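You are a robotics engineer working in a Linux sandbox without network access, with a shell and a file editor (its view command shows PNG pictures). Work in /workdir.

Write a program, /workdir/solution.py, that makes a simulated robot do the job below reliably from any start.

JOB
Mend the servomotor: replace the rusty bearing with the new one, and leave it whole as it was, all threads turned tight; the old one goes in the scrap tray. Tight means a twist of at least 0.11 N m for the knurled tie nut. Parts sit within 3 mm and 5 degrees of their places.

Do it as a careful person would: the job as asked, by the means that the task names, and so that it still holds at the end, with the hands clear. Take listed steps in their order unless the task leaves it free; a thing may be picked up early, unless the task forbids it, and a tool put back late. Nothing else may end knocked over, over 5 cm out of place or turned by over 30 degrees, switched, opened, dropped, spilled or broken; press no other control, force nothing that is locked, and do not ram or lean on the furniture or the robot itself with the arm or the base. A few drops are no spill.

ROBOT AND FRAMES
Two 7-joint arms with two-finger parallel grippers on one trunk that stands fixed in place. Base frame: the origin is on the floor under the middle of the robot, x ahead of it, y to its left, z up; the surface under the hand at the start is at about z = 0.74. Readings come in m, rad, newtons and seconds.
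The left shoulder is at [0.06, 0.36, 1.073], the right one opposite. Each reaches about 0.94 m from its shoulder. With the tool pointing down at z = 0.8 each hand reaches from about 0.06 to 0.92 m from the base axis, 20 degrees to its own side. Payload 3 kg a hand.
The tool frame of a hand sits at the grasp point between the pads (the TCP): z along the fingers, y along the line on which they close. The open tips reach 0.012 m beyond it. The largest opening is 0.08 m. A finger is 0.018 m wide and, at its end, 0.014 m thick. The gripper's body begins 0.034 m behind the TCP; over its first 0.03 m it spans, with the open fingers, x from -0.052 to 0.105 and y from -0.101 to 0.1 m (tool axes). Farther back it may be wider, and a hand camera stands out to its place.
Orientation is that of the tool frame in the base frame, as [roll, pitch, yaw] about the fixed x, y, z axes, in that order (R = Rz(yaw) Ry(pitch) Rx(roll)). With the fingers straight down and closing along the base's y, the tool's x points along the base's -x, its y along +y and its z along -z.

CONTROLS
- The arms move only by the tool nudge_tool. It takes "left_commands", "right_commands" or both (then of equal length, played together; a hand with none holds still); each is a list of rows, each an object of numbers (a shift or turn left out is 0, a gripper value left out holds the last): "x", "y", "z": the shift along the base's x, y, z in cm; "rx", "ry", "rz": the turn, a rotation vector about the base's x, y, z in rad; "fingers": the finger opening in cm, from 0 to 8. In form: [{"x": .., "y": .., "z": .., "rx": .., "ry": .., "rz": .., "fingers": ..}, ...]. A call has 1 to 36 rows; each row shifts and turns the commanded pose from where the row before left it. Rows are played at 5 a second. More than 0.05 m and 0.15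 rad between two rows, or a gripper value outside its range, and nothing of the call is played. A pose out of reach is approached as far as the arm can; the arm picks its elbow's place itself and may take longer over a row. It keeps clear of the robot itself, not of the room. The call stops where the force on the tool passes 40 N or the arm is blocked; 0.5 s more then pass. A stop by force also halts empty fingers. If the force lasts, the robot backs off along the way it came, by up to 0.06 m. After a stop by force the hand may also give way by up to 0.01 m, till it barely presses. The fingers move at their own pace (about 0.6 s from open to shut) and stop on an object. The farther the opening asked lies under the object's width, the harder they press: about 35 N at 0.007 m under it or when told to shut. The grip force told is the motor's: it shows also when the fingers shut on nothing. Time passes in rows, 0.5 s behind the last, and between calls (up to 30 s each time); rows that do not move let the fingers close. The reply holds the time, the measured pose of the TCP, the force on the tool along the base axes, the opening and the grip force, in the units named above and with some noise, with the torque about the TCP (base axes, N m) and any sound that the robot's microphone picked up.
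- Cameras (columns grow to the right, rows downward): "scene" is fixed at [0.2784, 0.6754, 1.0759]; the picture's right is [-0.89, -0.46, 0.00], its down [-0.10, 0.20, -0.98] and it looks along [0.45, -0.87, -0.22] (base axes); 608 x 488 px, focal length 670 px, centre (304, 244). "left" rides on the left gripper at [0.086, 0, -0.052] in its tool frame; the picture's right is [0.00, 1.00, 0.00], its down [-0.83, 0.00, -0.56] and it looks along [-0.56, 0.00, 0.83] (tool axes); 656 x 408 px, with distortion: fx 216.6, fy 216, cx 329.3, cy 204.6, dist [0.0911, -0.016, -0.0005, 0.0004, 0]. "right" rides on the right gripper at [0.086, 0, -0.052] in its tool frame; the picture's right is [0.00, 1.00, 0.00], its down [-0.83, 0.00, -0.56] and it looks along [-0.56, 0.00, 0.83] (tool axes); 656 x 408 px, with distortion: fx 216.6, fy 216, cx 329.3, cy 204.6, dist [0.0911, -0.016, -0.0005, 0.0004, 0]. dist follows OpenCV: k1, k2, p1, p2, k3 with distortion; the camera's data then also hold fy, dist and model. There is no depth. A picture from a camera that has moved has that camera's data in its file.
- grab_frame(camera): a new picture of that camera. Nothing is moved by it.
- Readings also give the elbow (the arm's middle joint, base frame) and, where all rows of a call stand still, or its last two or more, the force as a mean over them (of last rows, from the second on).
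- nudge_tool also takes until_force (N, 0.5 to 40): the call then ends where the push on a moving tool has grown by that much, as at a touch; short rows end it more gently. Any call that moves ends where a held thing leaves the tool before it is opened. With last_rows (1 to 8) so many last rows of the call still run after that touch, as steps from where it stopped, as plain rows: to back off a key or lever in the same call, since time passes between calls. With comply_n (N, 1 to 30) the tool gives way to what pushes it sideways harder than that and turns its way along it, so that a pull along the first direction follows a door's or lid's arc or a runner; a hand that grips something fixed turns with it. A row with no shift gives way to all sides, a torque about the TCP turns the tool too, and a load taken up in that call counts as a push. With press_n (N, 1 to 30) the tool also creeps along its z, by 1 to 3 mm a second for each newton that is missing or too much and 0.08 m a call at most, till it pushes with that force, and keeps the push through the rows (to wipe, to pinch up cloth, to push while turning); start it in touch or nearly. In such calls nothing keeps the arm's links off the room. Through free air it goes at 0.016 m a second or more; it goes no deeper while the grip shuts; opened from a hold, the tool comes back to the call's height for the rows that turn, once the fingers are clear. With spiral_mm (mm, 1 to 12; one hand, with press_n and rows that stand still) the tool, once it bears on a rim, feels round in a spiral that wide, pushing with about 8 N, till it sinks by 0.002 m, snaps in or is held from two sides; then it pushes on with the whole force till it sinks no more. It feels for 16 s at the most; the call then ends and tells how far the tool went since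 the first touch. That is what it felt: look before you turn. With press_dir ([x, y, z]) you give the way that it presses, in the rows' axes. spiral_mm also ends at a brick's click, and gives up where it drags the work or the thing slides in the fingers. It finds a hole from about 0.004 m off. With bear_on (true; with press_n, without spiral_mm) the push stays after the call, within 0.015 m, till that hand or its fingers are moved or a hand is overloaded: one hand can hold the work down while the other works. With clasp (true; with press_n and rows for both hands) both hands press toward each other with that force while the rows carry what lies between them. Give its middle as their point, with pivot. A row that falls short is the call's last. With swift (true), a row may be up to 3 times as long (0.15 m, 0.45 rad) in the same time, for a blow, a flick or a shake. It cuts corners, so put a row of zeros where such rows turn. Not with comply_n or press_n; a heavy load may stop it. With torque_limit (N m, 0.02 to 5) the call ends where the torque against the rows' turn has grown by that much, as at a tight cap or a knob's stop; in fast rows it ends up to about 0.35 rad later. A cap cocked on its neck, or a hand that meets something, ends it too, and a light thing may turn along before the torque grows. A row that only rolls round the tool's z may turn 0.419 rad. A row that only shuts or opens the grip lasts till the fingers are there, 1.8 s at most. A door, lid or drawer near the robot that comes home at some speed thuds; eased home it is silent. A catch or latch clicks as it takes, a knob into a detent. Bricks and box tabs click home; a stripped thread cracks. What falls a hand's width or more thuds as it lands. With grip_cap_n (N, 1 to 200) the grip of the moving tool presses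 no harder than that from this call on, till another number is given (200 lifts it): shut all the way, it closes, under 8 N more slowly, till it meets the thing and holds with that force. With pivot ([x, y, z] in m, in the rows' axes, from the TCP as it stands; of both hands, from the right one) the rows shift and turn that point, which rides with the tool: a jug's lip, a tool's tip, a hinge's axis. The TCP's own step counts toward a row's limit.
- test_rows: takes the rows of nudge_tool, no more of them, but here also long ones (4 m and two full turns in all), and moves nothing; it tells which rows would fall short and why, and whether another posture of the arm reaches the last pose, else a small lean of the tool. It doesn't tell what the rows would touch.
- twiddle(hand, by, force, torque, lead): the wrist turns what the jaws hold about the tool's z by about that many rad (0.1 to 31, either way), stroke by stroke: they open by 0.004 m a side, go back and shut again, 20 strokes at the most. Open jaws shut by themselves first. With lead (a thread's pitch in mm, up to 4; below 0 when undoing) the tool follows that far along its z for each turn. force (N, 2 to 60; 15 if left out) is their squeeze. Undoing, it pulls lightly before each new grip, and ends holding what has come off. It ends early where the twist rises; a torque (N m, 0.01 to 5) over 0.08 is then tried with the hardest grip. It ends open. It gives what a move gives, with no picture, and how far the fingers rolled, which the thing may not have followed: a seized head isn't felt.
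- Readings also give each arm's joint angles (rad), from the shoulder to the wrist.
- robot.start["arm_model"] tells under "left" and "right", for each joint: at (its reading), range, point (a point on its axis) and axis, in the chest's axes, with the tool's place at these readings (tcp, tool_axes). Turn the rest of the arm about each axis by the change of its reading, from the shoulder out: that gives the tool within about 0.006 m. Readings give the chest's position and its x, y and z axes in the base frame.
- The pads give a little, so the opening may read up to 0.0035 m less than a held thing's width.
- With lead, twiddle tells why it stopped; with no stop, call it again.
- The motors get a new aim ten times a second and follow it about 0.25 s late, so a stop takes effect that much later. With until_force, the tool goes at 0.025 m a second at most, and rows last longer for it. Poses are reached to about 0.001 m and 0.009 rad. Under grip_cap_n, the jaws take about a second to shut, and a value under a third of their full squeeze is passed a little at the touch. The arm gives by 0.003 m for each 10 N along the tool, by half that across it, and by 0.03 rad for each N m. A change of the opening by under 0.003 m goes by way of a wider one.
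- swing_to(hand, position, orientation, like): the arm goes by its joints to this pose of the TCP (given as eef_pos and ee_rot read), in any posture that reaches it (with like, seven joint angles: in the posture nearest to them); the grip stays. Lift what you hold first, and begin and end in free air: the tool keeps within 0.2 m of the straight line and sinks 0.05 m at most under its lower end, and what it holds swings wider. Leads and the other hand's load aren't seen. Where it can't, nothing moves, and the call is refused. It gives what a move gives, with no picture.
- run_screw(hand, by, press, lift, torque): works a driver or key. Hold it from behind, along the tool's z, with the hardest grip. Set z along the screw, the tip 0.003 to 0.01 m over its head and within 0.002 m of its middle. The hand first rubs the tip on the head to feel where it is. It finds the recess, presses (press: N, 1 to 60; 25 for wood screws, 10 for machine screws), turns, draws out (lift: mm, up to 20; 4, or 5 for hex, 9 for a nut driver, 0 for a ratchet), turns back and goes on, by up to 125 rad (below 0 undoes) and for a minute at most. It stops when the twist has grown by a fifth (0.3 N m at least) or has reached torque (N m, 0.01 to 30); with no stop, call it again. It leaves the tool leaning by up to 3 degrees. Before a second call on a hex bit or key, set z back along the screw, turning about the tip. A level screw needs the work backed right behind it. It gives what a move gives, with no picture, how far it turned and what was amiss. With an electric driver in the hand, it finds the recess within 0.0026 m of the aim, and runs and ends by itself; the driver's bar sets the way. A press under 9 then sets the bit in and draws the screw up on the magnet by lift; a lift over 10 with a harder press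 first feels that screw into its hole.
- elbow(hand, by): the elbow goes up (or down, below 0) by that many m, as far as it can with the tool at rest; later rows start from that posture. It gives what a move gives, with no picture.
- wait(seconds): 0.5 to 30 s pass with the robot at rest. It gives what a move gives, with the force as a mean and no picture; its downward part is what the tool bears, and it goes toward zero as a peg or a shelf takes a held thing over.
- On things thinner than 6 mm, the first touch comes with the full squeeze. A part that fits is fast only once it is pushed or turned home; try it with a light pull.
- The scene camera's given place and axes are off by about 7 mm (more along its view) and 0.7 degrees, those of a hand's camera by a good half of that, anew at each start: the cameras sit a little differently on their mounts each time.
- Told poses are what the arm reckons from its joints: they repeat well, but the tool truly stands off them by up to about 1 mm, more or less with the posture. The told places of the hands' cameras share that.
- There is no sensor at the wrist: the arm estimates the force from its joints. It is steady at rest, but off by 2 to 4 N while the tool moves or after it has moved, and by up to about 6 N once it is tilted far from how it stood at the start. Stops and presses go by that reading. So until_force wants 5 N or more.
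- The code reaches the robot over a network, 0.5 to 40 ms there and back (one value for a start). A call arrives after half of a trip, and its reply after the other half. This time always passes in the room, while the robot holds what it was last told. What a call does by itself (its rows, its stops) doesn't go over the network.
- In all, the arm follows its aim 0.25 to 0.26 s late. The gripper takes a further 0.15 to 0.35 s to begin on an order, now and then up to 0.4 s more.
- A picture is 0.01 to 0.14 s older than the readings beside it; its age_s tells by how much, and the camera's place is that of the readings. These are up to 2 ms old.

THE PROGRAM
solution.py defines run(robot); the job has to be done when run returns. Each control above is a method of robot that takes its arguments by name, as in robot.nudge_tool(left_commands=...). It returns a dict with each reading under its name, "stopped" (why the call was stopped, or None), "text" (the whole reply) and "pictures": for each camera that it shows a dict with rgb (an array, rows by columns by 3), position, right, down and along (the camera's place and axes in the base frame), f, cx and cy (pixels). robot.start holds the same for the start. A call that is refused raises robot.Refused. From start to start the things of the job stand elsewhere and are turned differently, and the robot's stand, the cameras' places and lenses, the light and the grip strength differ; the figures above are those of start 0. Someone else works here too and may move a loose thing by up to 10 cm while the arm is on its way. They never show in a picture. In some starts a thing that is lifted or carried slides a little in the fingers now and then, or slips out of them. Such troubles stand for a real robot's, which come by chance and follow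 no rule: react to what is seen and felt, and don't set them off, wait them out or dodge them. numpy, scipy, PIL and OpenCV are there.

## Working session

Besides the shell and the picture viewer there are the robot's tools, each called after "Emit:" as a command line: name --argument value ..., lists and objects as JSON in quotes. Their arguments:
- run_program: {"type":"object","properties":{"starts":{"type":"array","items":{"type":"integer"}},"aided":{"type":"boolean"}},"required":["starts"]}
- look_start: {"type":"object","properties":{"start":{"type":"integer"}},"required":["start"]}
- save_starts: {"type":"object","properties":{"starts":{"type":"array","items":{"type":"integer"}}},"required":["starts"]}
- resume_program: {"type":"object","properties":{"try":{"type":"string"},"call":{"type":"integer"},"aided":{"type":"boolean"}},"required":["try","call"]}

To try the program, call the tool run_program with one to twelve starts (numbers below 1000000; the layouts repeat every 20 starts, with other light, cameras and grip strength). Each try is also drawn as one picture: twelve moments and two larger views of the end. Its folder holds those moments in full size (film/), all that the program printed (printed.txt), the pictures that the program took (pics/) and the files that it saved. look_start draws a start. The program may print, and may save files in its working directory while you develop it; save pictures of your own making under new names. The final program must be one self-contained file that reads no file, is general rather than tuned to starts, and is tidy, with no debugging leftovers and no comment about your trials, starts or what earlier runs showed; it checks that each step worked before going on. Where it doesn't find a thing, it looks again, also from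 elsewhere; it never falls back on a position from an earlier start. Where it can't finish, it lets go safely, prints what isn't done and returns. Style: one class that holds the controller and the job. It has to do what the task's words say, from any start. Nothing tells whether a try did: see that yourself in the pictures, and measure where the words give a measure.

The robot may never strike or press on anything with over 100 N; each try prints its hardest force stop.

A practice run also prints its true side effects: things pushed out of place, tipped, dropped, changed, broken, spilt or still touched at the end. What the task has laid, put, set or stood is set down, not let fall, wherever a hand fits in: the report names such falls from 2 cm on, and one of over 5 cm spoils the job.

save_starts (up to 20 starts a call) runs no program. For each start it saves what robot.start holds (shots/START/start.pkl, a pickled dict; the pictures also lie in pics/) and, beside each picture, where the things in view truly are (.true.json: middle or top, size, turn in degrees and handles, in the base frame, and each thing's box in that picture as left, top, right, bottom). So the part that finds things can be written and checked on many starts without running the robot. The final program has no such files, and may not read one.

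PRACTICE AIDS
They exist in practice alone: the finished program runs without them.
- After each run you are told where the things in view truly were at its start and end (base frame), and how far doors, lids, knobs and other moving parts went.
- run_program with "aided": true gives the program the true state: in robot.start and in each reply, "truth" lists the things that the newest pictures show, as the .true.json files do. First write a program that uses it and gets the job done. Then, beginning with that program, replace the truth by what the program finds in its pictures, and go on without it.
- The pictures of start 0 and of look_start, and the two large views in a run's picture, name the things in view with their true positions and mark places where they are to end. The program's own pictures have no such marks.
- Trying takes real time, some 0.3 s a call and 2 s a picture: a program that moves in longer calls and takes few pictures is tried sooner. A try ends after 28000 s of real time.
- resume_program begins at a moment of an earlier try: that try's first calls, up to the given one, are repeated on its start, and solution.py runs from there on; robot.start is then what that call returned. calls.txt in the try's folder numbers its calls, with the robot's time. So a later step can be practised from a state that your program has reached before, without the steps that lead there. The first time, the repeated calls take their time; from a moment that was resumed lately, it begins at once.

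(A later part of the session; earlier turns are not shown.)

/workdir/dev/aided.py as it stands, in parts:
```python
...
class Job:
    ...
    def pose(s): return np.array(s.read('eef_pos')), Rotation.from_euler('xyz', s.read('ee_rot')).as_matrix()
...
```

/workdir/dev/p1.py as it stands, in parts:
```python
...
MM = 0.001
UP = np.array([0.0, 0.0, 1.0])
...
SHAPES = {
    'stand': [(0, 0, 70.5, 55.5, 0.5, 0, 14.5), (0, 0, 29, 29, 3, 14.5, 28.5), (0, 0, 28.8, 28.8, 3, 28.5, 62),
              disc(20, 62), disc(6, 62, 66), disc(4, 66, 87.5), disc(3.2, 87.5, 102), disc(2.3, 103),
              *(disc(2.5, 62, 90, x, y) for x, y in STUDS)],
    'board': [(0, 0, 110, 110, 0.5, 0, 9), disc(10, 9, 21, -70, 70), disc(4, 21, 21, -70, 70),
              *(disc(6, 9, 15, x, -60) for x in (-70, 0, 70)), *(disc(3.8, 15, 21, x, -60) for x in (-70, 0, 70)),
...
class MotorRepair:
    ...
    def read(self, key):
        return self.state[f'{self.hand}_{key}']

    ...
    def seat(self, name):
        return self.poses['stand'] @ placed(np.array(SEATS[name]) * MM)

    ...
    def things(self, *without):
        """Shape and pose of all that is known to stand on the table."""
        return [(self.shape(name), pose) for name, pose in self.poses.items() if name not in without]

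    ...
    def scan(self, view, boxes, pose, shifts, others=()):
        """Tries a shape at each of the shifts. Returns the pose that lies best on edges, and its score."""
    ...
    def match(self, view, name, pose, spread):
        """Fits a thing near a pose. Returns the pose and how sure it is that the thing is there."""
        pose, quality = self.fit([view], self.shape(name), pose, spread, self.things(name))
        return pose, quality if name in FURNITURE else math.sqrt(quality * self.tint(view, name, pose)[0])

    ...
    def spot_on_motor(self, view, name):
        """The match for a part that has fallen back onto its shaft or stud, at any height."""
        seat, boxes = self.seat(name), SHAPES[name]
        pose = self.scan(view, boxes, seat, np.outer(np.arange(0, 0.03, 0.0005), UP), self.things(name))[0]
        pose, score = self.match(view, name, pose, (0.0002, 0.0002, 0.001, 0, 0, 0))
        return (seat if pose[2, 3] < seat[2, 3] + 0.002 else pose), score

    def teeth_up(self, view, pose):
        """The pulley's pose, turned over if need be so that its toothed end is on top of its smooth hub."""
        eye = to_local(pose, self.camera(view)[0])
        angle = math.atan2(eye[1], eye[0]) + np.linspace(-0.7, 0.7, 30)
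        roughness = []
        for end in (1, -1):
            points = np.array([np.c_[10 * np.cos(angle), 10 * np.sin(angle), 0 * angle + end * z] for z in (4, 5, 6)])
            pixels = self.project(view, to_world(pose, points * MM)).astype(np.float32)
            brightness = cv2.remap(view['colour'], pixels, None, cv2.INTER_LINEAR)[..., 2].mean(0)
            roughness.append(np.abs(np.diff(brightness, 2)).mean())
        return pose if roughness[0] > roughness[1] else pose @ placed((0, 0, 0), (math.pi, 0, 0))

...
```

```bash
            pose, quality = max((pose, quality), self.match(view, name, start, (0.002, 0.002, 0, 0, 0, 0.04)), key=lambda fit: fit[1])
        if quality < 0.3:
            self.survey(name)
            return False
        self.poses[name] = pose
        return np.linalg.norm(pose[:3, 3] - old[:3, 3]) < 0.004

    def learn_camera(self):
        """Looks at the whole motor from all round, to learn how the camera of this hand sits."""
        views = []
        for height, yaw in ((0.19, 0.0), (0.135, 1.0), (0.135, -0.5), (0.135, -2.0), (0.18, -3.0)):
            self.move(self.poses['stand'][:3, 3] + UP * height, self.side * yaw, 0.0, rest=2)
            views.append(self.look())
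        pose, quality = self.calibrate(views, self.poses['stand'])
        if quality < 0.5:
            self.mount[self.hand] = np.zeros(6)
            raise RuntimeError('the motor is not seen clearly')
        self.poses['stand'] = pose
        return views

    def touch_pulley(self, force):
        """Puts the shut finger tips on the pulley and returns the height of its top."""
        top = self.poses['stand'][:3, 3] + UP * MOTOR_TOP
        self.travel(top + UP * (TIPS + 0.022), 0.0)
        self.grip(0)
        touched = not self.height(top[2] + TIPS - 0.012, pace=0.002, until_force=force)
        height = self.read('eef_pos')[2] - TIPS - 0.0006
        self.height(self.table + TRAVEL)
        self.grip(0.08)
        if not touched:
            raise RuntimeError('the pulley is not felt')
        return height

    def set_up(self):
        """Finds the furniture, and brings both cameras and the table's height in line with the arms."""
        self.hand = 'right'
        self.withdraw()
        self.hand = 'left'
        self.grip(0.08)
        self.survey('stand')
        views = self.learn_camera()
        self.table = self.touch_pulley(6) - MOTOR_TOP
        self.poses['stand'] = self.calibrate(views, placed((*self.poses['stand'][:2, 3], self.table), (0, 0, heading(self.poses['stand']))))[0]
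        for name in ('board', 'tray'):
            self.survey(name)
        self.poses['new bearing'] = self.poses['board'] @ placed(np.array(SPARE) * MM)
        self.withdraw()
        self.hand = 'right'
        self.grip(0.08)
        self.learn_camera()

    def hover(self, name, pose):
        """Goes over a part, turned for gripping it, and takes a picture."""
        position, yaw, _, opening = self.plan_grip(name, pose)
        beside_motor = np.linalg.norm(pose[:2, 3] - self.poses['stand'][:2, 3]) < 0.15
        height = max(position[2] + 0.035, self.table + beside_motor * (MOTOR_TOP + TIPS + 0.005))
        if abs(self.read('grip_width') - opening) > 0.003:
            self.grip(opening)
        self.travel(np.r_[position[:2], height], yaw)
        return self.look()

    def find(self, name):
        """Ends with a hand over the part and returns its pose."""
        wanted = 'right' if name == 'rusty bearing' else 'left'
        while name in self.fitted:
            self.use_hand(self.seat(name)[:3, 3], wanted)
            if self.track(self.hover(name, self.seat(name)), 'stand'):
                return self.seat(name)
        if name in self.poses:
            pose = self.poses[name]
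            self.use_hand(pose[:3, 3], wanted)
            view = self.hover(name, pose)
            start = self.scan(view, SHAPES[name], pose, grid(0.004, 0.0005), self.things(name))[0]
            seen, score = self.match(view, name, start, (0.002, 0.002, 0, 0, 0, 0.05))
            if score > 0.6:
                self.poses[name] = seen
                return seen
            self.lost[name] = self.poses.pop(name)[:3, 3]
        return self.search(name, wanted)

    def search(self, name, wanted):
        """Looks for a part from where it was last seen outward, and checks each likely match from close by."""
        last = self.lost[name]
        stations = [np.array([x, y]) for x in (0.48, 0.66) for y in (-0.4, -0.22, -0.05, 0.12, 0.29, 0.46)]
        stations.sort(key=lambda station: np.linalg.norm(station - last[:2]))
        first = np.array([min(last[0], 0.72), last[1]])
        refuted = []
        for station, yaw in [(first, 0.0), (first, -1.6), *((s, 0.0) for s in stations), *((s, -1.6) for s in stations[:4])]:
            self.use_hand(station, wanted)
            self.travel(np.r_[station, self.table + 0.17], self.side * yaw)
            self.grip(0.08)
            view = self.look()
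            matches = self.spot_part(view, name, last)[:2] + [self.spot_on_motor(view, name)]
            for pose, score in sorted(matches, key=lambda match: -match[1]):
                if score > 0.55 and pose[0, 3] < 0.8 and all(np.linalg.norm(pose[:2, 3] - p) > 0.01 for p in refuted):
                    self.use_hand(pose[:3, 3], wanted)
                    view = self.hover(name, pose)
                    close = [match for match in self.spot_part(view, name, pose[:3, 3]) + [self.spot_on_motor(view, name)]
                             if match[1] > 0.6 and np.linalg.norm(match[0][:2, 3] - pose[:2, 3]) < 0.015]
                    if close:
                        pose = max(close, key=lambda match: match[1])[0]
                        self.poses[name] = self.teeth_up(view, pose) if name == 'pulley' else pose
                        del self.lost[name]
                        return self.poses[name]
                    refuted.append(pose[:2, 3])
        raise RuntimeError(f'the {name} is nowhere to be seen')
E
cat > dev/p3.py <<'E'

    # ---- Taking and placing parts

    def crowding(self, name, position, yaw, pitch, opening):
        """How close the fingers, the gripper and the camera come to other things in this pose; 0 with room to spare."""
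        half = opening / 2 / MM
        fingers = [(x, side * (half + y), z) for side in (-1, 1) for x in (-9, 0, 9)
                   for z, thickness in ((12, 14), (0, 17), (-15, 24), (-30, 28)) for y in np.linspace(0, thickness, 3)]
        body = [(x, y, z) for x, z in ((-25, -34), (25, -34), (-52, -60), (-50, -120)) for y in range(-100, 101, 25)]
        camera = [(x, y, -36) for x in (55, 80, 105) for y in (-25, 0, 25)]
        points = to_world(hand_pose(position, yaw, pitch), np.array(fingers + body + camera) * MM)
        lowest = points[:, 2].min()
        things = [([box for box in boxes if tilt(pose) > 0.1 or pose[2, 3] + box[6] * MM > lowest], pose)
                  for boxes, pose in self.things(name) + self.bumps if np.linalg.norm(pose[:2, 3] - position[:2]) < 0.35]
        return float(np.sum(np.clip(1 - self.clearance(points, things) / 0.008, 0, None) ** 4))

    def easy_yaws(self, first, period):
        """The yaws that the wrist can take in steps from the first, each with a small cost for its awkwardness."""
        yaws = [wrap(first + turn, -1.3 * self.side) for turn in np.arange(0, 2 * math.pi - 0.01, period)]
        return [(yaw, 0.02 * (yaw + 0.2 * self.side) ** 2) for yaw in yaws if abs(yaw + 1.3 * self.side) < 2.4]

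    def openings(self, name):
        width = 2 * self.extent(name)[0]
        return [(min(0.08, width + room), cost) for room, cost in ((0.013, 0.0), (0.007, 0.5))]

    def plan_grip(self, name, pose):
        """Where and how to grip a part with the most room: position, yaw, pitch and opening."""
        middle, axis = pose[:3, 3], pose[:3, 2]
        floor, lying = float(self.floor(middle)), abs(axis[2]) < 0.5
        if lying:
            yaws = self.easy_yaws(math.atan2(axis[1], axis[0]), math.pi)
        else:
            yaws = self.easy_yaws(heading(pose), math.pi / 2 if name == 'cap' else math.pi / 18)
        on_motor = floor > self.table + 0.05
        if on_motor and np.linalg.norm(middle[:2] - self.seat(name)[:2, 3]) < 0.003:
            floor = self.table
        options = []
        for yaw, yaw_cost in yaws:
            pitches = [(0.0, 0.0), (0.35, 3.0), (-0.35, 3.0)]
            rights_it = math.cos(yaw) * axis[0] + math.sin(yaw) * axis[1] > 0.5 or axis[2] < -0.5
            if rights_it and math.cos(yaw) < -0.5 and not on_motor:
                pitches.append((STEEP, -1.0))
            for pitch, pitch_cost in pitches:
                lowest = TIPS * math.cos(pitch) + 0.009 * abs(math.sin(pitch))
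                position = np.r_[middle[:2], max(middle[2] + GRIPS[name][0] * MM * (not lying), floor + lowest + MM)]
                for opening, opening_cost in self.openings(name):
                    cost = yaw_cost + pitch_cost + opening_cost
                    if not options or cost < min(option[0] for option in options):
                        options.append((cost + self.crowding(name, position, yaw, pitch, opening), position, yaw, pitch, opening))
        return min(options, key=lambda option: option[0])[1:]

    def take_hold(self, name, pose):
        """Notes a part as held; the pads have centred and squared it."""
        self.held, self.grasp = name, np.linalg.inv(self.tool()) @ pose
        level = hand_pose(0, 0, self.lean())
        twist = math.pi / 2 * round(heading(level @ self.grasp) / (math.pi / 2))
        self.grasp = placed(self.grasp[:3, 3] * (1, 0, 1)) @ level.T @ placed(0, (0, 0, twist))
        self.fitted.discard(name)
        self.poses.pop(name, None)

    def lean(self):
        """The pitch of the hand at which the held part would be upright."""
        return math.atan2(self.grasp[0, 2], -self.grasp[2, 2])

    def pick(self, name):
        """Finds a part, grips it and lifts it clear."""
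        pose = self.find(name)
        position, yaw, pitch, opening = self.plan_grip(name, pose)
        if abs(self.read('grip_width') - opening) > 0.003:
            self.grip(opening)
        self.travel(np.r_[position[:2], self.aim[self.hand]['position'][2]], yaw, pitch)
        if not self.move(position, pace=0.005, until_force=10):
            if self.read('eef_pos')[2] > position[2] + 0.003:
                self.bumps += [([disc(8, -30, 0, 0, side * (opening / 2 / MM + 7))], placed(self.tool()[:3, 3], (0, 0, yaw)))
                               for side in (-1, 1)]
                raise RuntimeError(f'the fingers met something beside the {name}')
            self.height(self.read('eef_pos')[2] + 0.0005)
        for _ in range(3):
            excess = self.grip(0) - GRIPS[name][1] * MM
            if abs(excess) < 0.003:
                break
            self.grip(opening)
            self.height(self.aim[self.hand]['position'][2] + math.copysign(MM, excess), pace=MM, until_force=8)
        else:
            raise RuntimeError(f'the fingers do not close on the {name}')
        self.take_hold(name, pose)
        self.bumps = []
        z = self.aim[self.hand]['position'][2]
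        self.height(z + 0.012, pace=0.004)
        self.height(max(z + 0.02, self.table + TRAVEL), pace=0.015 if z > self.table + 0.06 else 0.03)

    def fetch(self, name, goal):
        """Picks a part up, and sets it down on the mat until it is upright in a hand that reaches the goal."""
        for _ in range(6):
            self.pick(name)
            if abs(self.lean()) < LEAN and self.reaches(self.hand, goal):
                return
            self.lay_on_mat()
        raise RuntimeError(f'the {name} does not stay upright')

    def hand_position(self, middle, yaw, pitch):
        """Where the tool is when the middle of the held part is at this place."""
        return middle - hand_pose(0, yaw, pitch)[:3, :3] @ self.grasp[:3, 3]

    def plan_release(self, middle, yaws):
        """The yaw, pitch and opening with the most room for letting the held part go at this place."""
        pitch = float(np.clip(wrap(self.lean(), 0, math.pi / 2), -LEAN, LEAN))
        pitch *= abs(pitch) > 0.06
        return min((yaw_cost + opening_cost + self.crowding(self.held, self.hand_position(middle, yaw, pitch), yaw, pitch, opening),
                    yaw, pitch, opening) for yaw, yaw_cost in yaws for opening, opening_cost in self.openings(self.held))[1:]

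    def bring(self, furniture, place, clear, yaws):
        """Carries the held part to this clear height over a place on the furniture, looking at both on arrival.

        Returns where the tool has to go for the middle of the part to be at the place, and the opening to let go with.
        """
        for _ in range(4):
            middle = to_world(self.poses[furniture], place)
            yaw, pitch, opening = self.plan_release(middle, yaws())
            self.travel(self.hand_position(middle, yaw, pitch) + UP * (clear + 0.013), yaw, pitch)
            view = self.look()
            self.see_grasp(view)
            if self.track(view, furniture):
                middle = to_world(self.poses[furniture], place)
                yaw, pitch, opening = self.plan_release(middle, [min(yaws(), key=lambda option: abs(option[0] - yaw))])
                goal = self.hand_position(middle, yaw, pitch)
                self.move(goal + UP * (clear + 0.005), yaw, pitch, pace=0.01)
                return goal, opening
        raise RuntimeError(f'the {furniture} does not stay in place')

    def let_go(self, opening):
        """Opens the fingers and rises a little."""
        name, pose, self.held = self.held, self.where(self.held), None
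        self.poses[name] = pose
        self.grip(opening)
        self.height(self.aim[self.hand]['position'][2] + 0.035, pace=0.015, rest=1)

    def lower(self, goal, opening):
        """Lowers the held part until it stands, and lets it go."""
        name = self.held
        self.height(goal[2] + 0.006, pace=0.005, until_force=7) and self.height(goal[2] - 0.006, pace=0.002, until_force=6)
        if self.read('eef_pos')[2] > goal[2] + 0.009:
            self.bumps.append(([disc(15, -30, 0)], placed(self.where(name)[:3, 3])))
            raise RuntimeError(f'something is in the way of the {name}')
        self.let_go(opening)

    def set_down(self, furniture, spot):
        """Stands the held part on the board or in the tray, and sees that it is there."""
        name, height = self.held, self.extent(self.held)[1]
        place = np.r_[spot, SHAPES[furniture][0][6]] * MM + UP * height
        period = math.pi / 2 if name == 'cap' else math.pi / 18
        self.lower(*self.bring(furniture, place, 0.02, lambda: self.easy_yaws(heading(self.poses[furniture]), period)))
        view = self.look()
        pose = placed(np.r_[self.poses[name][:2, 3], self.table + place[2]], (0, 0, heading(self.poses[name])))
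        start = self.scan(view, SHAPES[name], pose, grid(0.004, 0.0005), self.things(name))[0]
        self.poses[name], score = self.match(view, name, start, (0.002, 0.002, 0, 0, 0, 0.05))
        if score < 0.55:
            raise RuntimeError(f'the {name} is not where it was set down')

    def park(self):
        """Stands the held part on its spot of the board, or on the mat if that is taken or out of reach."""
        name = self.held
        spot = to_world(self.poses['board'], np.r_[PARKING.get(name, (0, 0)), 20] * MM)
        free = self.clearance(spot, self.things(*FURNITURE) + self.bumps) > self.extent(name)[0] + 0.01
        if name in PARKING and free and self.reaches(self.hand, spot) and abs(self.lean()) < LEAN:
            self.set_down('board', PARKING[name])
        else:
            self.lay_on_mat()

    def lay_on_mat(self):
        """Sets the held part on the freest patch of mat: as near to upright as it gets, else with its top toward the robot."""
        name, (radius, height) = self.held, self.extent(self.held)
        spots = np.array([(x, y, self.table + 0.005) for x in np.arange(0.42, 0.61, 0.03) for y in np.arange(-0.2, 0.21, 0.025)])
        room = np.minimum(self.clearance(spots, self.things() + self.bumps), 0.1) - 0.1 * np.abs(spots[:, 1])
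        quarters = round(self.lean() / (math.pi / 2))
        middle = np.r_[spots[room.argmax(), :2], self.table + (radius if quarters % 2 else height)]
        yaws = [(-3.0 * self.side * (quarters < 0), 0)] if quarters % 2 else self.easy_yaws(0, math.pi / 6)
        yaw, pitch, opening = self.plan_release(middle, yaws)
        self.travel(self.hand_position(middle, yaw, pitch) + UP * 0.045, yaw, pitch)
        self.see_grasp(self.look())
        self.lower(self.hand_position(middle, yaw, pitch), opening)
        self.lost[name] = self.poses.pop(name)[:3, 3]

    def slip_on(self, name):
        """Brings a part over its shaft or stud and slides it down, feeling for the hole if it meets the tip."""
        self.fetch(name, self.seat(name)[:3, 3])
        place = np.array(SEATS[name]) * MM + UP * THREAD * (name in NUTS)
        clear = (STUD_TOP if name in NUTS else SHAFT_TOP) - place[2] + self.extent(name)[1]
        if name == 'cap':
            twist = heading(hand_pose(0, 0, self.lean()) @ self.grasp)
            yaws = lambda: self.easy_yaws(heading(self.poses['stand']) - twist, math.pi)
        else:
            yaws = lambda: self.easy_yaws(heading(self.poses['stand']), math.pi / 12)
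        goal, opening = self.bring('stand', place, clear, yaws)
        slack = 0.0018 if name in NUTS else {'cap': 0.003, 'pulley': 0.011}.get(name, 0.007)
        for _ in range(3):
            self.height(goal[2] - 0.005, pace=0.003, until_force=7)
            if self.read('eef_pos')[2] < goal[2] + slack:
                return goal, opening
            self.move(press_n=8, spiral_mm=3, press_dir=[0, 0, -1], rest=2)
            self.aim[self.hand]['position'] = self.tool()[:3, 3]
        raise RuntimeError(f'the {name} does not slide on')

    def confirm_seated(self, name):
        """Sees from above that a part is at its place on the motor."""
        view = self.look()
        self.track(view, 'stand')
        pose, score = self.spot_on_motor(view, name)
        if score < 0.45 or pose[2, 3] > self.seat(name)[2, 3] + 0.002:
            self.lost[name] = self.poses.pop(name)[:3, 3]
            raise RuntimeError(f'the {name} is not seen at its place')
        del self.poses[name]
        self.fitted.add(name)

    # ---- The nuts

    def regrip_nut(self, name, yaw, force):
        """Opens the fingers, winds the wrist to a yaw and grips the nut on its stud again."""
        self.grip(0.024)
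        self.trim()
        self.move(yaw=yaw, pitch=0.0)
        self.trim()
        self.move(self.seat(name)[:3, 3] + UP * 0.011)
        if abs(self.grip(0, force) - GRIPS[name][1] * MM) > 0.003:
            self.fitted.discard(name)
            self.poses.pop(name, None)
            self.lost[name] = self.seat(name)[:3, 3]
            raise RuntimeError(f'the {name} is not on its stud')

    def unscrew(self, name):
        """Turns a nut stroke by stroke until a light pull lifts it off its stud."""
        self.find(name)
        self.grip(0.024)
        self.height(self.table + TRAVEL - 0.01)
        low, high = self.wrist_span()
        self.move(yaw=low, rest=1)
        self.track(self.look(), 'stand')
        self.travel(self.seat(name)[:3, 3] + UP * 0.03, low)
        if not self.move(self.seat(name)[:3, 3] + UP * 0.011, pace=0.005, until_force=10):
            raise RuntimeError(f'the fingers met something beside the {name}')
        for stroke in range(1, 16):
            self.regrip_nut(name, low, 200)
            self.height(self.aim[self.hand]['position'][2] + 0.0006, yaw=high)
            if stroke * (high - low) > THREAD_TURN:
                z, loose = self.aim[self.hand]['position'][2], shifted(self.seat(name), UP * THREAD)
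                if self.height(z + 0.008, pace=0.002, until_force=7):
                    self.take_hold(name, shifted(loose, UP * 0.008))
                    self.height(self.table + TRAVEL, pace=0.02)
                    return
                self.height(z)
        raise RuntimeError(f'the {name} does not come off')

    def screw_down(self, name):
        """Runs a nut that stands loose on its stud down to the cap, and turns it tight."""
        low, high = self.wrist_span()
        for stroke in range(27):
            self.regrip_nut(name, high, 12)
            if stroke % 9 < 2:
                self.move(yaw=low, press_n=4)
            else:
                self.height(self.aim[self.hand]['position'][2] - 0.0006, yaw=low)
            if stroke % 9 == 8:
                self.regrip_nut(name, (low + high) / 2, 200)
                self.call('twiddle', hand=self.hand, by=9.0, force=30, torque=0.12, lead=0.8)
                self.resync()
                if 'rose' in str(self.state['stopped']):
                    self.regrip_nut(name, (low + high) / 2 + 0.6, 26)
                    self.move(yaw=(low + high) / 2 - 0.6)
                    return
        raise RuntimeError(f'the {name} does not come tight')

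    # ---- The job

    def take_off(self, name):
        """Takes a part off the motor and parks it."""
        if name in NUTS and name in self.fitted:
            self.unscrew(name)
        elif name not in self.fitted and self.find(name) is not None and not self.lies_on(name, 'stand'):
            return
        else:
            self.pick(name)
        self.park()

    def scrap(self, name):
        """Takes a part off the motor and lays it in the tray."""
        if name in self.fitted or self.find(name) is None or not self.lies_on(name, 'tray'):
            self.fetch(name, self.poses['tray'][:3, 3])
            self.set_down('tray', (0, 0))

    def put_on(self, name):
        """Puts a part on the motor and makes it fast."""
        goal, opening = self.slip_on(name)
        if name in NUTS:
            self.poses[name], self.held = self.where(name), None
            self.screw_down(name)
            self.grip(0.024)
            self.height(self.table + TRAVEL - 0.005, pace=0.015, rest=1)
        else:
            if name == 'pulley':
                self.height(goal[2] - 0.008, pace=0.002, until_force=16)
            self.let_go(opening)
        if name == 'pulley' and self.touch_pulley(14) > self.table + MOTOR_TOP + 0.002:
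            raise RuntimeError('the pulley is not home')
        self.confirm_seated(name)

    def make_safe(self):
        """After a mishap: rises clear, and puts down what the hand holds."""
        if not self.held:
            self.grip(min(0.08, self.read('grip_width') + 0.008))
        if self.aim[self.hand]['position'][2] < self.table + TRAVEL:
            self.height(self.table + TRAVEL, pace=0.02)
        if self.held:
            self.park()

    def carry_out(self, step, *arguments):
        """Runs a step, and starts it afresh when one of its checks fails. Returns whether it was done."""
        for attempt in range(TRIES):
            try:
                if attempt:
                    self.make_safe()
                step(*arguments)
                return True
            except (RuntimeError, self.robot.Refused) as trouble:
                print(f'{trouble} at {self.state["time"]:.0f} s')
        return False

    def run(self):
        steps = [('find the motor, the board and the tray', self.set_up),
                 *((f'take off the {name}', self.take_off, name) for name in ('pulley', *NUTS, 'cap', 'spacer')),
                 ('scrap the rusty bearing', self.scrap, 'rusty bearing'),
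                 *((f'put on the {name}', self.put_on, name) for name in ('new bearing', 'spacer', 'cap', *NUTS, 'pulley'))]
        while steps and self.carry_out(*steps[0][1:]):
            del steps[0]
        if steps:
            self.carry_out(self.make_safe)
        self.carry_out(self.withdraw)
        print('Not done: ' + '; '.join(step[0] for step in steps) if steps else 'The servomotor is mended.')


def run(robot):
    MotorRepair(robot).run()
E
cat > dev/debug.py <<'E'


import pickle, traceback, sys
LOG = open('log.txt', 'w')
def log(*a): print(*a, file=LOG, flush=True)
WORD={'stand':'stand','board':'board','tray':'tray','pulley':'pulley','first nut':'nut','second nut':'nut','cap':'cap','spacer':'spacer','rusty bearing':'rusty','new bearing':'new bearing'}
def brief(p): return f'{(p[:3,3]*1000).round(1)} h={math.degrees(heading(p)):.0f} t={math.degrees(tilt(p)):.0f}'
class Debug(MotorRepair):
    n = 0; truth = []
    def call(s, control, **k):
        who = sys._getframe(1)
        while who.f_code.co_name in ('move', 'height', 'grip', 'travel', 'call'): who = who.f_back
        try: super().call(control, **k)
        finally:
            L = s.state; T = s.tool()
            extra = [l[:170] for l in L['text'].split('\n') if not l.startswith(('left', 'right', 'chest', 'time', 'truth', 'stop'))]
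            log(f"{who.f_code.co_name} { {a:b for a,b in k.items() if 'commands' not in a} or ''} t={L['time']} p={(T[:3,3]*1000).round(1)} e={((T[:3,3]-s.aim[s.hand]['position'])*1000).round(1)} yaw={math.degrees(heading(T)):.0f} pitch={math.degrees(math.atan2(T[2,0],-T[2,2])):.0f} F={s.read('force')} w={s.read('grip_width')} g={s.read('grasp_force')} q7={s.read('joint angles')[6]} {str(L['stopped'] or '')[:130]} {extra or ''}")
    def look(s):
        tag = sys._getframe(1).f_code.co_name
        r = s.robot.grab_frame(camera=s.hand); pic = dict(r['pictures'][s.hand]); s.trim(); view = s.make_view(pic)
        pic['png'] = cv2.imencode('.png', pic.pop('rgb'))[1]
        s.truth = [t for t in r.get('truth') or [] if 'centre' in t]
        model = {k: getattr(s, k) for k in ('table', 'mount', 'mat', 'poses', 'fitted', 'lost', 'held', 'grasp', 'bumps')}
        pickle.dump(dict(pic=pic, hand=s.hand, read={k: v for k, v in s.state.items() if k not in ('pictures', 'truth')}, truth=s.truth, model=model), open(f'v{s.n:03d}_{tag}.pkl', 'wb'))
        log(f'LOOK v{s.n:03d}_{tag}'); s.n += 1
        return view
    def versus(s, name, p):
        c = [t for t in s.truth if WORD[name] in t['name']]
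        if not c: return ''
        t = min(c, key=lambda t: np.linalg.norm(t['centre'] - p[:3, 3]))
        return f"err={((p[:3,3]-t['centre'])*1000).round(1)} true yaw={t['yaw']} tilt={t['tilt']}"
    def match(s, view, name, pose, spread):
        p, q = super().match(view, name, pose, spread); who = sys._getframe(1).f_code.co_name
        if who != 'spot_part': log(f'   MATCH {who} {name} q={q:.2f}', brief(p), s.versus(name, p))
        return p, q
    def spot_part(s, view, name, near):
        r = super().spot_part(view, name, near)
        for p, q in r[:3]: log(f'   SPOT {name} q={q:.2f}', brief(p), s.versus(name, p))
        return r
    def spot_furniture(s, view, name):
        p, q = super().spot_furniture(view, name); log(f'   FURN {name} q={q:.2f}', p is not None and (brief(p), s.versus(name, p))); return p, q
    def calibrate(s, views, pose):
        p, q = super().calibrate(views, pose); log(f'   CAL q={q:.2f}', brief(p), s.versus('stand', p), (s.mount[s.hand]*1000).round(1)); return p, q
    def see_grasp(s, view):
        old, lean = s.grasp.copy(), s.lean(); super().see_grasp(view); d = (s.grasp - old)[2, 3]*1000
        log(f'   GRASP {s.held} {(s.grasp[:3,3]*1000).round(1)} slid={d:.1f} lean={math.degrees(s.lean()):.0f}', s.versus(s.held, s.where(s.held)))
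        if abs(d) > 1.6 or abs(s.lean() - lean) > 0.06: print(f'slid {s.held} {d:.1f} {math.degrees(s.lean() - lean):.0f}')
    def plan_grip(s, name, pose):
        r = super().plan_grip(name, pose); log(f'   PLAN {name}', (r[0]*1000).round(1), np.degrees(r[1:3]).round(), round(r[3], 3), 'crowd', round(s.crowding(name, *r), 2)); return r
    def search(s, name, wanted):
        log('## search', name); r = super().search(name, wanted); print('searched', name, brief(r)); return r
    def carry_out(s, step, *a):
        log('## STEP', step.__name__, *a)
        def logged(*a):
            try: step(*a)
            except (RuntimeError, s.robot.Refused) as e: log('## TROUBLE', e); raise
        return super().carry_out(logged, *a)

def run(robot):
    job = Debug(robot)
    try: job.run()
    except Exception: print(traceback.format_exc()[-900:])
    print('t', job.state['time'], 'looks', job.n)
E
cat > dev/mk.sh <<'E'
#!/bin/sh
cd /workdir; cat dev/p1.py dev/p2.py dev/p3.py "$@" > solution.py; python -m py_compile solution.py && wc -l solution.py
E
chmod +x dev/mk.sh; dev/mk.sh dev/debug.py
cat > dev/t_seat.py <<'E'
from g import *
R={}; P=[]
for s in STARTS[int(sys.argv[1])::2]:
    J=calibrated(s)
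    for v,kind,nm in replay(J,s):
        tag=v['file'].split('/')[-1][4:-4]
        if tag=='pick_pulleyb': p=J.match(v,'pulley',J.poses['pulley'],(.002,.002,0,0,0,0))[0]; P.append(tilt(J.teeth_up(v,p))<.1)
        if nm and kind in('put','held','pick') and np.linalg.norm((J.tool()-J.poses['stand'])[:2,3])<.06:
            J.poses['stand']=J.match(v,'stand',J.poses['stand'],(.002,.002,0,0,0,.02))[0]
            was=nm in J.fitted; J.fitted.discard(nm); p,q=J.spot_on_motor(v,nm); dz=(p-J.seat(nm))[2,3]*1000
            if was: J.fitted.add(nm)
            R.setdefault(WORD[nm]+' '+kind+(' present' if was else ' absent'),[]).append((q,dz))
        if nm and kind=='pick' and nm in J.poses:
            st=J.scan(v,SHAPES[nm],J.poses[nm],grid(.004,.0005),J.things(nm))[0]; R.setdefault(WORD[nm]+' find',[]).append((J.match(v,nm,st,(.002,.002,0,0,0,.05))[1],0))
        if nm and kind=='put' and nm in J.poses:
            st=J.scan(v,SHAPES[nm],J.poses[nm],grid(.004,.0005),J.things(nm))[0]; R.setdefault(WORD[nm]+' setdown',[]).append((J.match(v,nm,st,(.002,.002,0,0,0,.05))[1],0))
            gone=shifted(J.poses[nm],(.0,.03,0)); st=J.scan(v,SHAPES[nm],gone,grid(.004,.0005),J.things(nm))[0]; R.setdefault(WORD[nm]+' beside',[]).append((J.match(v,nm,st,(.002,.002,0,0,0,.05))[1],0))
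pickle.dump((R,P),open(f'/tmp/v/seat{sys.argv[1]}.pkl','wb'))
E
export OMP_NUM_THREADS=1; (python dev/t_seat.py 0 & python dev/t_seat.py 1; wait) 2>&1 | tail; python - <<'E'
import pickle,numpy as np
(a,P),(b,Q)=[pickle.load(open(f'/tmp/v/seat{i}.pkl','rb')) for i in (0,1)]
for k in sorted(a): r=np.array(a[k]+b.get(k,[])); print('%-26s'%k,np.percentile(r[:,0],[0,50,100]).round(2),'dz>0:',r[r[:,1]>0,1].round() if 'absent' not in k else '')
print(P+Q)
E
```

```text
1121 solution.py
cap beside                 [0.16 0.23 0.25] dz>0: []
cap find                   [0.78 0.79 0.83] dz>0: []
cap held absent            [0.32 0.36 0.46] dz>0: 
cap pick present           [0.73 0.76 0.79] dz>0: []
cap put present            [0.72 0.76 0.78] dz>0: []
cap setdown                [0.78 0.8  0.82] dz>0: []
new bearing find           [0.74 0.75 0.77] dz>0: []
new bearing put present    [0.72 0.78 0.8 ] dz>0: []
nut beside                 [0.   0.03 0.15] dz>0: []
nut find                   [0.77 0.79 0.82] dz>0: []
nut held absent            [0.01 0.05 0.16] dz>0: 
nut pick present           [0.74 0.8  0.86] dz>0: []
nut put present            [0.78 0.82 0.86] dz>0: []
nut setdown                [0.77 0.79 0.82] dz>0: []
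pulley beside              [0.01 0.01 0.03] dz>0: []
pulley find                [0.79 0.8  0.83] dz>0: []
pulley held absent         [0.07 0.1  0.21] dz>0: 
pulley pick present        [0.7  0.79 0.83] dz>0: []
pulley put present         [0.67 0.79 0.82] dz>0: []
pulley setdown             [0.77 0.8  0.83] dz>0: []
rusty beside               [0.01 0.07 0.12] dz>0: []
rusty held absent          [0.22 0.23 0.37] dz>0: 
rusty pick present         [0.58 0.73 0.76] dz>0: [2. 2.]
rusty setdown              [0.67 0.73 0.77] dz>0: []
spacer beside              [0.   0.01 0.05] dz>0: []
spacer find                [0.74 0.79 0.82] dz>0: []
spacer held absent         [0.26 0.31 0.35] dz>0: 
spacer pick present        [0.7  0.74 0.76] dz>0: []
spacer put present         [0.54 0.69 0.73] dz>0: [9.]
spacer setdown             [0.77 0.79 0.82] dz>0: []
[True, True, True, True, True, True, True, True, True, True]
```

```bash
cd /workdir && python - <<'E'
s=open('dev/p1.py').read()
old=s[s.index("        seat, boxes = self.seat(name), SHAPES[name]\n"):s.index("    def teeth_up")]
s=s.replace(old,'''        seat = self.seat(name)
        raised = self.scan(view, SHAPES[name], seat, np.outer(np.arange(3, 30, 0.5) * MM, UP), self.things(name))[0]
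        return max(((pose, self.match(view, name, pose, (0.0003, 0.0003, 0.0003))[1]) for pose in (seat, raised)),
                   key=lambda match: match[1])

''')
open('dev/p1.py','w').write(s)
s=open('dev/p3.py').read()
s=s.replace('''        pose, score = self.spot_on_motor(view, name)
        if score < 0.45 or pose[2, 3] > self.seat(name)[2, 3] + 0.002:
''','''        pose, score = self.match(view, name, self.seat(name), (0.0003, 0.0003, 0.001))
        if score < 0.5 or pose[2, 3] > self.seat(name)[2, 3] + 0.0025:
''')
open('dev/p3.py','w').write(s)
E
dev/mk.sh dev/debug.py; grep -o "robot.Refused.\{0,80\}" -r dev/*.py | head -3
```

```text
1121 solution.py
dev/debug.py:robot.Refused) as e: log('## TROUBLE', e); raise
dev/e5.py:robot.Refused as e:
dev/p3.py:robot.Refused) as trouble:
```

Emit:
run_program --starts '[0,3]' --aided true

```text
start 0: the program ran to its end; ended at 750 s after 476 calls; force stops 0; side effects: none; picture: runs/018_start0/film.png
truly, at the start (base frame, m): motor service stand middle [0.671, -0.03, 0.785], turned -88.0 degrees; new bearing middle [0.61, 0.169, 0.758], turned -89.0 degrees; motor front cap middle [0.671, -0.03, 0.813], turned -88.0 degrees; knurled tie nut middle [0.693, -0.006, 0.831], turned -88.0 degrees; knurled tie nut middle [0.648, -0.055, 0.831], turned -88.0 degrees; belt pulley middle [0.671, -0.03, 0.837], turned -88.0 degrees; scrap tray top [0.666, -0.265, 0.744], turned -76.0 degrees; motor parts board middle [0.669, 0.24, 0.75], turned -89.0 degrees; scrap tray middle [0.666, -0.265, 0.752], turned -76.0 degrees; blue shop towel middle [0.619, 0.482, 0.756], its own corners [[0.639, 0.469, 0.741], [0.676, 0.534, 0.756], [0.671, 0.525, 0.763], [0.545, 0.396, 0.741]], 27%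 lying open
truly, at the end (base frame, m): motor service stand middle [0.67, -0.03, 0.785], turned -88.0 degrees; motor rotor middle [0.67, -0.03, 0.801], turned -89.0 degrees; motor front cap middle [0.67, -0.03, 0.813], turned -88.0 degrees; knurled tie nut middle [0.692, -0.006, 0.831], turned -165.0 degrees; knurled tie nut middle [0.647, -0.054, 0.831], turned -170.0 degrees; belt pulley middle [0.67, -0.03, 0.837], turned -73.0 degrees; rusty bearing middle [0.665, -0.262, 0.747], turned -87.0 degrees; scrap tray top [0.666, -0.264, 0.744], turned -76.0 degrees; scrap tray middle [0.666, -0.264, 0.752], turned -76.0 degrees; motor parts board middle [0.669, 0.24, 0.75], turned -89.0 degrees
The servomotor is mended.
t 750.0 looks 51

start 3: the program ran to its end; ended at 803 s after 494 calls; force stops 0; side effects: none; picture: runs/018_start3/film.png
truly, at the start (base frame, m): motor service stand middle [0.528, -0.06, 0.785], turned -71.0 degrees; new bearing middle [0.548, 0.21, 0.758], turned -100.0 degrees; motor front cap middle [0.528, -0.06, 0.813], turned -71.0 degrees; knurled tie nut middle [0.543, -0.03, 0.831], turned -71.0 degrees; knurled tie nut middle [0.514, -0.09, 0.831], turned -71.0 degrees; belt pulley middle [0.528, -0.06, 0.837], turned -71.0 degrees; scrap tray top [0.596, -0.253, 0.744], turned -127.0 degrees; motor parts board middle [0.62, 0.268, 0.75], turned -100.0 degrees; scrap tray middle [0.596, -0.253, 0.752], turned -127.0 degrees; servomotor leaflet middle [0.884, 0.036, 0.873], turned -87.0 degrees
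truly, at the end (base frame, m): motor service stand middle [0.528, -0.06, 0.785], turned -71.0 degrees; motor rotor middle [0.528, -0.06, 0.801], turned -71.0 degrees; motor front cap middle [0.528, -0.06, 0.813], turned -72.0 degrees; knurled tie nut middle [0.543, -0.03, 0.831], turned -130.0 degrees; knurled tie nut middle [0.513, -0.09, 0.831], turned -120.0 degrees; belt pulley middle [0.528, -0.06, 0.837], turned -66.0 degrees; rusty bearing middle [0.597, -0.254, 0.747], turned -76.0 degrees; scrap tray top [0.596, -0.254, 0.744], turned -127.0 degrees; scrap tray middle [0.596, -0.254, 0.752], turned -127.0 degrees; motor parts board middle [0.62, 0.268, 0.75], turned -100.0 degrees
slid second nut -1.8 -1
the cap slipped out of the fingers at 321 s
searched cap [667.1 214.2 759.8] h=80 t=0
slid rusty bearing -0.6 -5
the cap slipped out of the fingers at 446 s
searched cap [668.7 213.8 759.8] h=80 t=0
slid second nut 1.8 -0
The servomotor is mended.
t 803.2 looks 54
```

```bash
cd /workdir && grep -c crack runs/018_start*/log.txt; grep -h -o "heard: [a-z ]*" runs/018_start*/log.txt | sort | uniq -c; awk '/STEP put_on first nut/,/STEP put_on second/' runs/018_start0/log.txt | grep -v "^regrip_nut  t" | cut -c1-215 | tail -52
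```

```text
runs/018_start0/log.txt:0
runs/018_start3/log.txt:0
      2 heard: pop
      2 heard: snap
      1 heard: thud
   PLAN first nut [641.2 274.2 765.6] [-9.  0.] 0.03 crowd 0.0
pick  t=455.3 p=[641.5 274.  800.7] e=[ 0.3 -0.2  0.1] yaw=-9 pitch=-0 F=[0.6, -0.5, 1.0] w=0.0296 g=0.1 q7=0.031  
pick {'until_force': 10} t=457.4 p=[641.6 273.7 765.1] e=[ 0.4 -0.5 -0.5] yaw=-9 pitch=-0 F=[0.9, -1.0, 1.2] w=0.0296 g=0.1 q7=0.035  
pick {'grip_cap_n': 200} t=458.6 p=[641.6 273.7 765. ] e=[ 0.4 -0.5 -0.6] yaw=-9 pitch=-0 F=[1.4, -0.4, 2.2] w=0.0159 g=35.1 q7=0.035  
pick  t=459.9 p=[641.5 274.1 777.3] e=[ 0.3 -0.1 -0.3] yaw=-9 pitch=-0 F=[0.9, 0.1, -0.4] w=0.0159 g=35.0 q7=0.033  
pick  t=461.3 p=[641.1 274.  883.9] e=[-0.1 -0.2 -0.7] yaw=-9 pitch=0 F=[1.1, -0.2, -0.6] w=0.0159 g=34.5 q7=0.021  
bring  t=463.8 p=[647.4 -54.5 883.8] e=[-0.3 -0.3 -0.8] yaw=2 pitch=-0 F=[-0.1, -0.1, 1.2] w=0.0159 g=35.0 q7=0.7  
bring  t=464.9 p=[647.5 -54.6 858.7] e=[-0.2 -0.4 -0.3] yaw=3 pitch=0 F=[1.0, 0.3, 1.5] w=0.0159 g=34.7 q7=0.71  
LOOK v043_bring
   GRASP first nut [ 0.4 -0.   6.9] slid=-0.0 lean=-0 err=[-1.   0.4 -0.2] true yaw=-140.0 tilt=0
   MATCH track stand q=0.58 [669.7 -29.6 739.6] h=93 t=0 err=[ -0.3   0.4 -45.4] true yaw=-88.0 tilt=0
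bring  t=465.9 p=[647.4 -54.6 850.8] e=[-0.3 -0.5 -0.2] yaw=3 pitch=-0 F=[1.4, -0.4, 0.7] w=0.0159 g=35.0 q7=0.71  
slip_on {'until_force': 7} t=467.6 p=[647.6 -54.3 843.3] e=[-0.1 -0.2  5.3] yaw=3 pitch=-0 F=[2.0, 0.7, 1.7] w=0.0159 g=34.8 q7=0.71 stopped in row 5 (left hand): the force on the tool changed by as much as was aske
regrip_nut {'grip_cap_n': 200} t=468.7 p=[647.6 -54.3 843.3] e=[-0.1 -0.2  0. ] yaw=3 pitch=-0 F=[2.0, 0.0, 1.5] w=0.0239 g=0.0 q7=0.71  
regrip_nut {'grip_cap_n': 12} t=472.1 p=[647.2 -54.8 842.2] e=[-0.  -0.7  0.1] yaw=57 pitch=0 F=[5.0, -2.5, 1.8] w=0.0165 g=9.8 q7=1.571  
screw_down {'press_n': 4} t=476.1 p=[647.6 -54.5 841.2] e=[ 0.4 -0.4 -0.9] yaw=136 pitch=0 F=[0.9, -0.3, 3.0] w=0.0163 g=9.9 q7=-2.925  
regrip_nut {'grip_cap_n': 200} t=477.2 p=[646.8 -54.4 839.7] e=[-0.4 -0.3 -1.5] yaw=137 pitch=0 F=[1.6, 0.6, 1.1] w=0.0243 g=0.1 q7=-2.916  
regrip_nut {'grip_cap_n': 12} t=482.4 p=[647.4 -54.7 842.1] e=[ 0.2 -0.6  0. ] yaw=57 pitch=0 F=[1.4, -0.4, 0.6] w=0.0165 g=10.4 q7=1.555  
screw_down {'press_n': 4} t=487.1 p=[646.9 -54.1 841.3] e=[-0.3  0.  -0.8] yaw=137 pitch=0 F=[1.8, -1.2, 3.2] w=0.0163 g=10.3 q7=-2.93  
regrip_nut {'grip_cap_n': 200} t=488.2 p=[647.2 -54.1 840.2] e=[-0.   0.  -1.1] yaw=137 pitch=0 F=[1.4, 0.0, 0.9] w=0.0243 g=0.0 q7=-2.93  
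regrip_nut {'grip_cap_n': 12} t=493.7 p=[647.5 -54.2 841.6] e=[ 0.3 -0.1 -0.5] yaw=57 pitch=0 F=[0.9, 0.4, 0.2] w=0.0165 g=10.1 q7=1.543  
screw_down  t=497.1 p=[647.2 -54.3 841.3] e=[-0.  -0.2 -0.2] yaw=137 pitch=0 F=[3.9, -2.1, 2.4] w=0.0163 g=10.7 q7=-2.936  
regrip_nut {'grip_cap_n': 200} t=498.3 p=[647.4 -54.4 840. ] e=[ 0.2 -0.3 -1.5] yaw=137 pitch=-0 F=[2.8, 0.9, 1.3] w=0.0243 g=0.0 q7=-2.929  
regrip_nut {'grip_cap_n': 12} t=503.7 p=[647.2 -54.4 843.2] e=[-0.  -0.3  1.1] yaw=57 pitch=0 F=[3.8, -2.3, 0.8] w=0.0165 g=10.2 q7=1.536  
screw_down  t=507.4 p=[647.  -54.  842.4] e=[-0.2  0.1  0.9] yaw=137 pitch=0 F=[1.2, -0.5, 4.1] w=0.0163 g=10.0 q7=-2.936  
regrip_nut {'grip_cap_n': 200} t=508.3 p=[647.1 -54.3 841.4] e=[-0.1 -0.2 -0.1] yaw=137 pitch=0 F=[1.8, 0.7, 1.8] w=0.0243 g=0.1 q7=-2.936  
regrip_nut {'grip_cap_n': 12} t=513.5 p=[647.2 -54.9 842.1] e=[-0.  -0.8  0. ] yaw=57 pitch=0 F=[1.1, -0.6, 0.3] w=0.0165 g=10.0 q7=1.541  
screw_down  t=517.0 p=[646.7 -54.  841.6] e=[-0.5  0.1  0.1] yaw=137 pitch=0 F=[-1.6, 3.1, 3.6] w=0.0163 g=10.6 q7=-2.936  
regrip_nut {'grip_cap_n': 200} t=518.5 p=[646.7 -53.9 841.6] e=[-0.5  0.2  0.1] yaw=136 pitch=0 F=[1.4, -0.8, 1.4] w=0.0243 g=0.0 q7=-2.939  
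regrip_nut {'grip_cap_n': 12} t=523.8 p=[647.  -54.9 841.9] e=[-0.2 -0.8 -0.2] yaw=57 pitch=0 F=[2.1, 0.4, 1.0] w=0.0165 g=10.8 q7=1.543  
screw_down  t=526.7 p=[646.9 -53.8 841.4] e=[-0.3  0.3 -0.1] yaw=136 pitch=-0 F=[-1.1, 3.3, 1.9] w=0.0163 g=9.6 q7=-2.948  
regrip_nut {'grip_cap_n': 200} t=528.1 p=[646.9 -53.8 841.4] e=[-0.3  0.3 -0.1] yaw=136 pitch=-0 F=[1.4, 0.1, -0.7] w=0.0243 g=0.0 q7=-2.95  
regrip_nut {'grip_cap_n': 12} t=533.5 p=[647.5 -54.3 841.8] e=[ 0.3 -0.2 -0.3] yaw=57 pitch=0 F=[1.9, -0.6, 1.0] w=0.0165 g=10.6 q7=1.506  
screw_down  t=536.4 p=[647.3 -54.4 841.4] e=[ 0.1 -0.3 -0.1] yaw=136 pitch=0 F=[2.0, 0.2, 3.2] w=0.0165 g=9.7 q7=-2.962  
regrip_nut {'grip_cap_n': 200} t=537.5 p=[647.1 -54.4 840.2] e=[-0.1 -0.3 -1.3] yaw=137 pitch=0 F=[2.3, -0.8, 1.1] w=0.0235 g=0.2 q7=-2.95  
regrip_nut {'grip_cap_n': 12} t=542.8 p=[647.6 -53.5 842.1] e=[0.4 0.6 0. ] yaw=57 pitch=-0 F=[3.3, 0.0, 0.7] w=0.0163 g=10.2 q7=1.517  
screw_down  t=545.7 p=[647.2 -54.4 841.5] e=[-0.  -0.3  0. ] yaw=137 pitch=0 F=[2.0, -0.5, 3.2] w=0.0164 g=10.5 q7=-2.955  
regrip_nut {'grip_cap_n': 200} t=546.9 p=[647.  -54.5 840.4] e=[-0.2 -0.4 -1.1] yaw=137 pitch=-0 F=[1.9, 0.5, 1.5] w=0.0243 g=0.0 q7=-2.955  
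regrip_nut {'grip_cap_n': 12} t=552.1 p=[647.1 -54.7 841.3] e=[-0.1 -0.6 -0.8] yaw=57 pitch=0 F=[1.7, 1.0, 1.4] w=0.0164 g=9.6 q7=1.515  
screw_down  t=555.0 p=[647.5 -55.  841. ] e=[ 0.3 -0.9 -0.5] yaw=137 pitch=0 F=[2.0, 0.1, 2.5] w=0.0165 g=10.2 q7=-2.962  
regrip_nut {'grip_cap_n': 200} t=556.0 p=[647.3 -54.1 840.2] e=[ 0.1  0.  -1.3] yaw=137 pitch=0 F=[2.3, -1.1, 1.1] w=0.0245 g=0.0 q7=-2.96  
regrip_nut {'grip_cap_n': 200} t=559.6 p=[647.1 -54.4 842. ] e=[-0.1 -0.3 -0.1] yaw=-83 pitch=0 F=[1.7, -0.6, 0.4] w=0.0159 g=35.0 q7=-0.712  
screw_down {'hand': 'left', 'by': 9.0, 'force': 30, 'torque': 0.12, 'lead': 0.8} t=571.4 p=[647.1 -54.7 842. ] e=[-0.1 -0.6 -0.1] yaw=-97 pitch=-0 F=[1.5, 0.6, 0.5] w=0.0259 g=0.1 q7=-0.927 the twist at the wrist ro
regrip_nut {'grip_cap_n': 200} t=572.8 p=[647.1 -54.7 842. ] e=[0. 0. 0.] yaw=-97 pitch=-0 F=[1.4, 0.5, 0.8] w=0.0238 g=0.2 q7=-0.927  
regrip_nut {'grip_cap_n': 26} t=577.4 p=[647.1 -54.5 842.3] e=[-0.1 -0.4  0.2] yaw=-49 pitch=0 F=[0.8, -0.6, 1.2] w=0.0159 g=21.0 q7=-0.169  
screw_down  t=578.6 p=[647.2 -54.4 842.3] e=[-0.  -0.3  0.2] yaw=-117 pitch=0 F=[2.2, -0.7, 0.6] w=0.0159 g=20.4 q7=-1.257  
put_on {'grip_cap_n': 200} t=579.7 p=[647.3 -54.4 842.3] e=[ 0.1 -0.3  0.2] yaw=-117 pitch=0 F=[2.1, 0.5, 0.2] w=0.0239 g=0.0 q7=-1.258  
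put_on  t=581.0 p=[646.7 -54.1 878.9] e=[-0.5  0.  -0.7] yaw=-117 pitch=0 F=[0.6, -0.4, 1.2] w=0.0239 g=0.2 q7=-1.267  
LOOK v044_confirm_seated
   MATCH track stand q=0.64 [669.4 -29.8 739.6] h=92 t=0 err=[ -0.6   0.2 -45.4] true yaw=-88.0 tilt=0
   MATCH confirm_seated first nut q=0.83 [646.9 -54.1 830.9] h=92 t=0 err=[-0.1 -0.1 -0.1] true yaw=-170.0 tilt=0
## STEP put_on second nut
```

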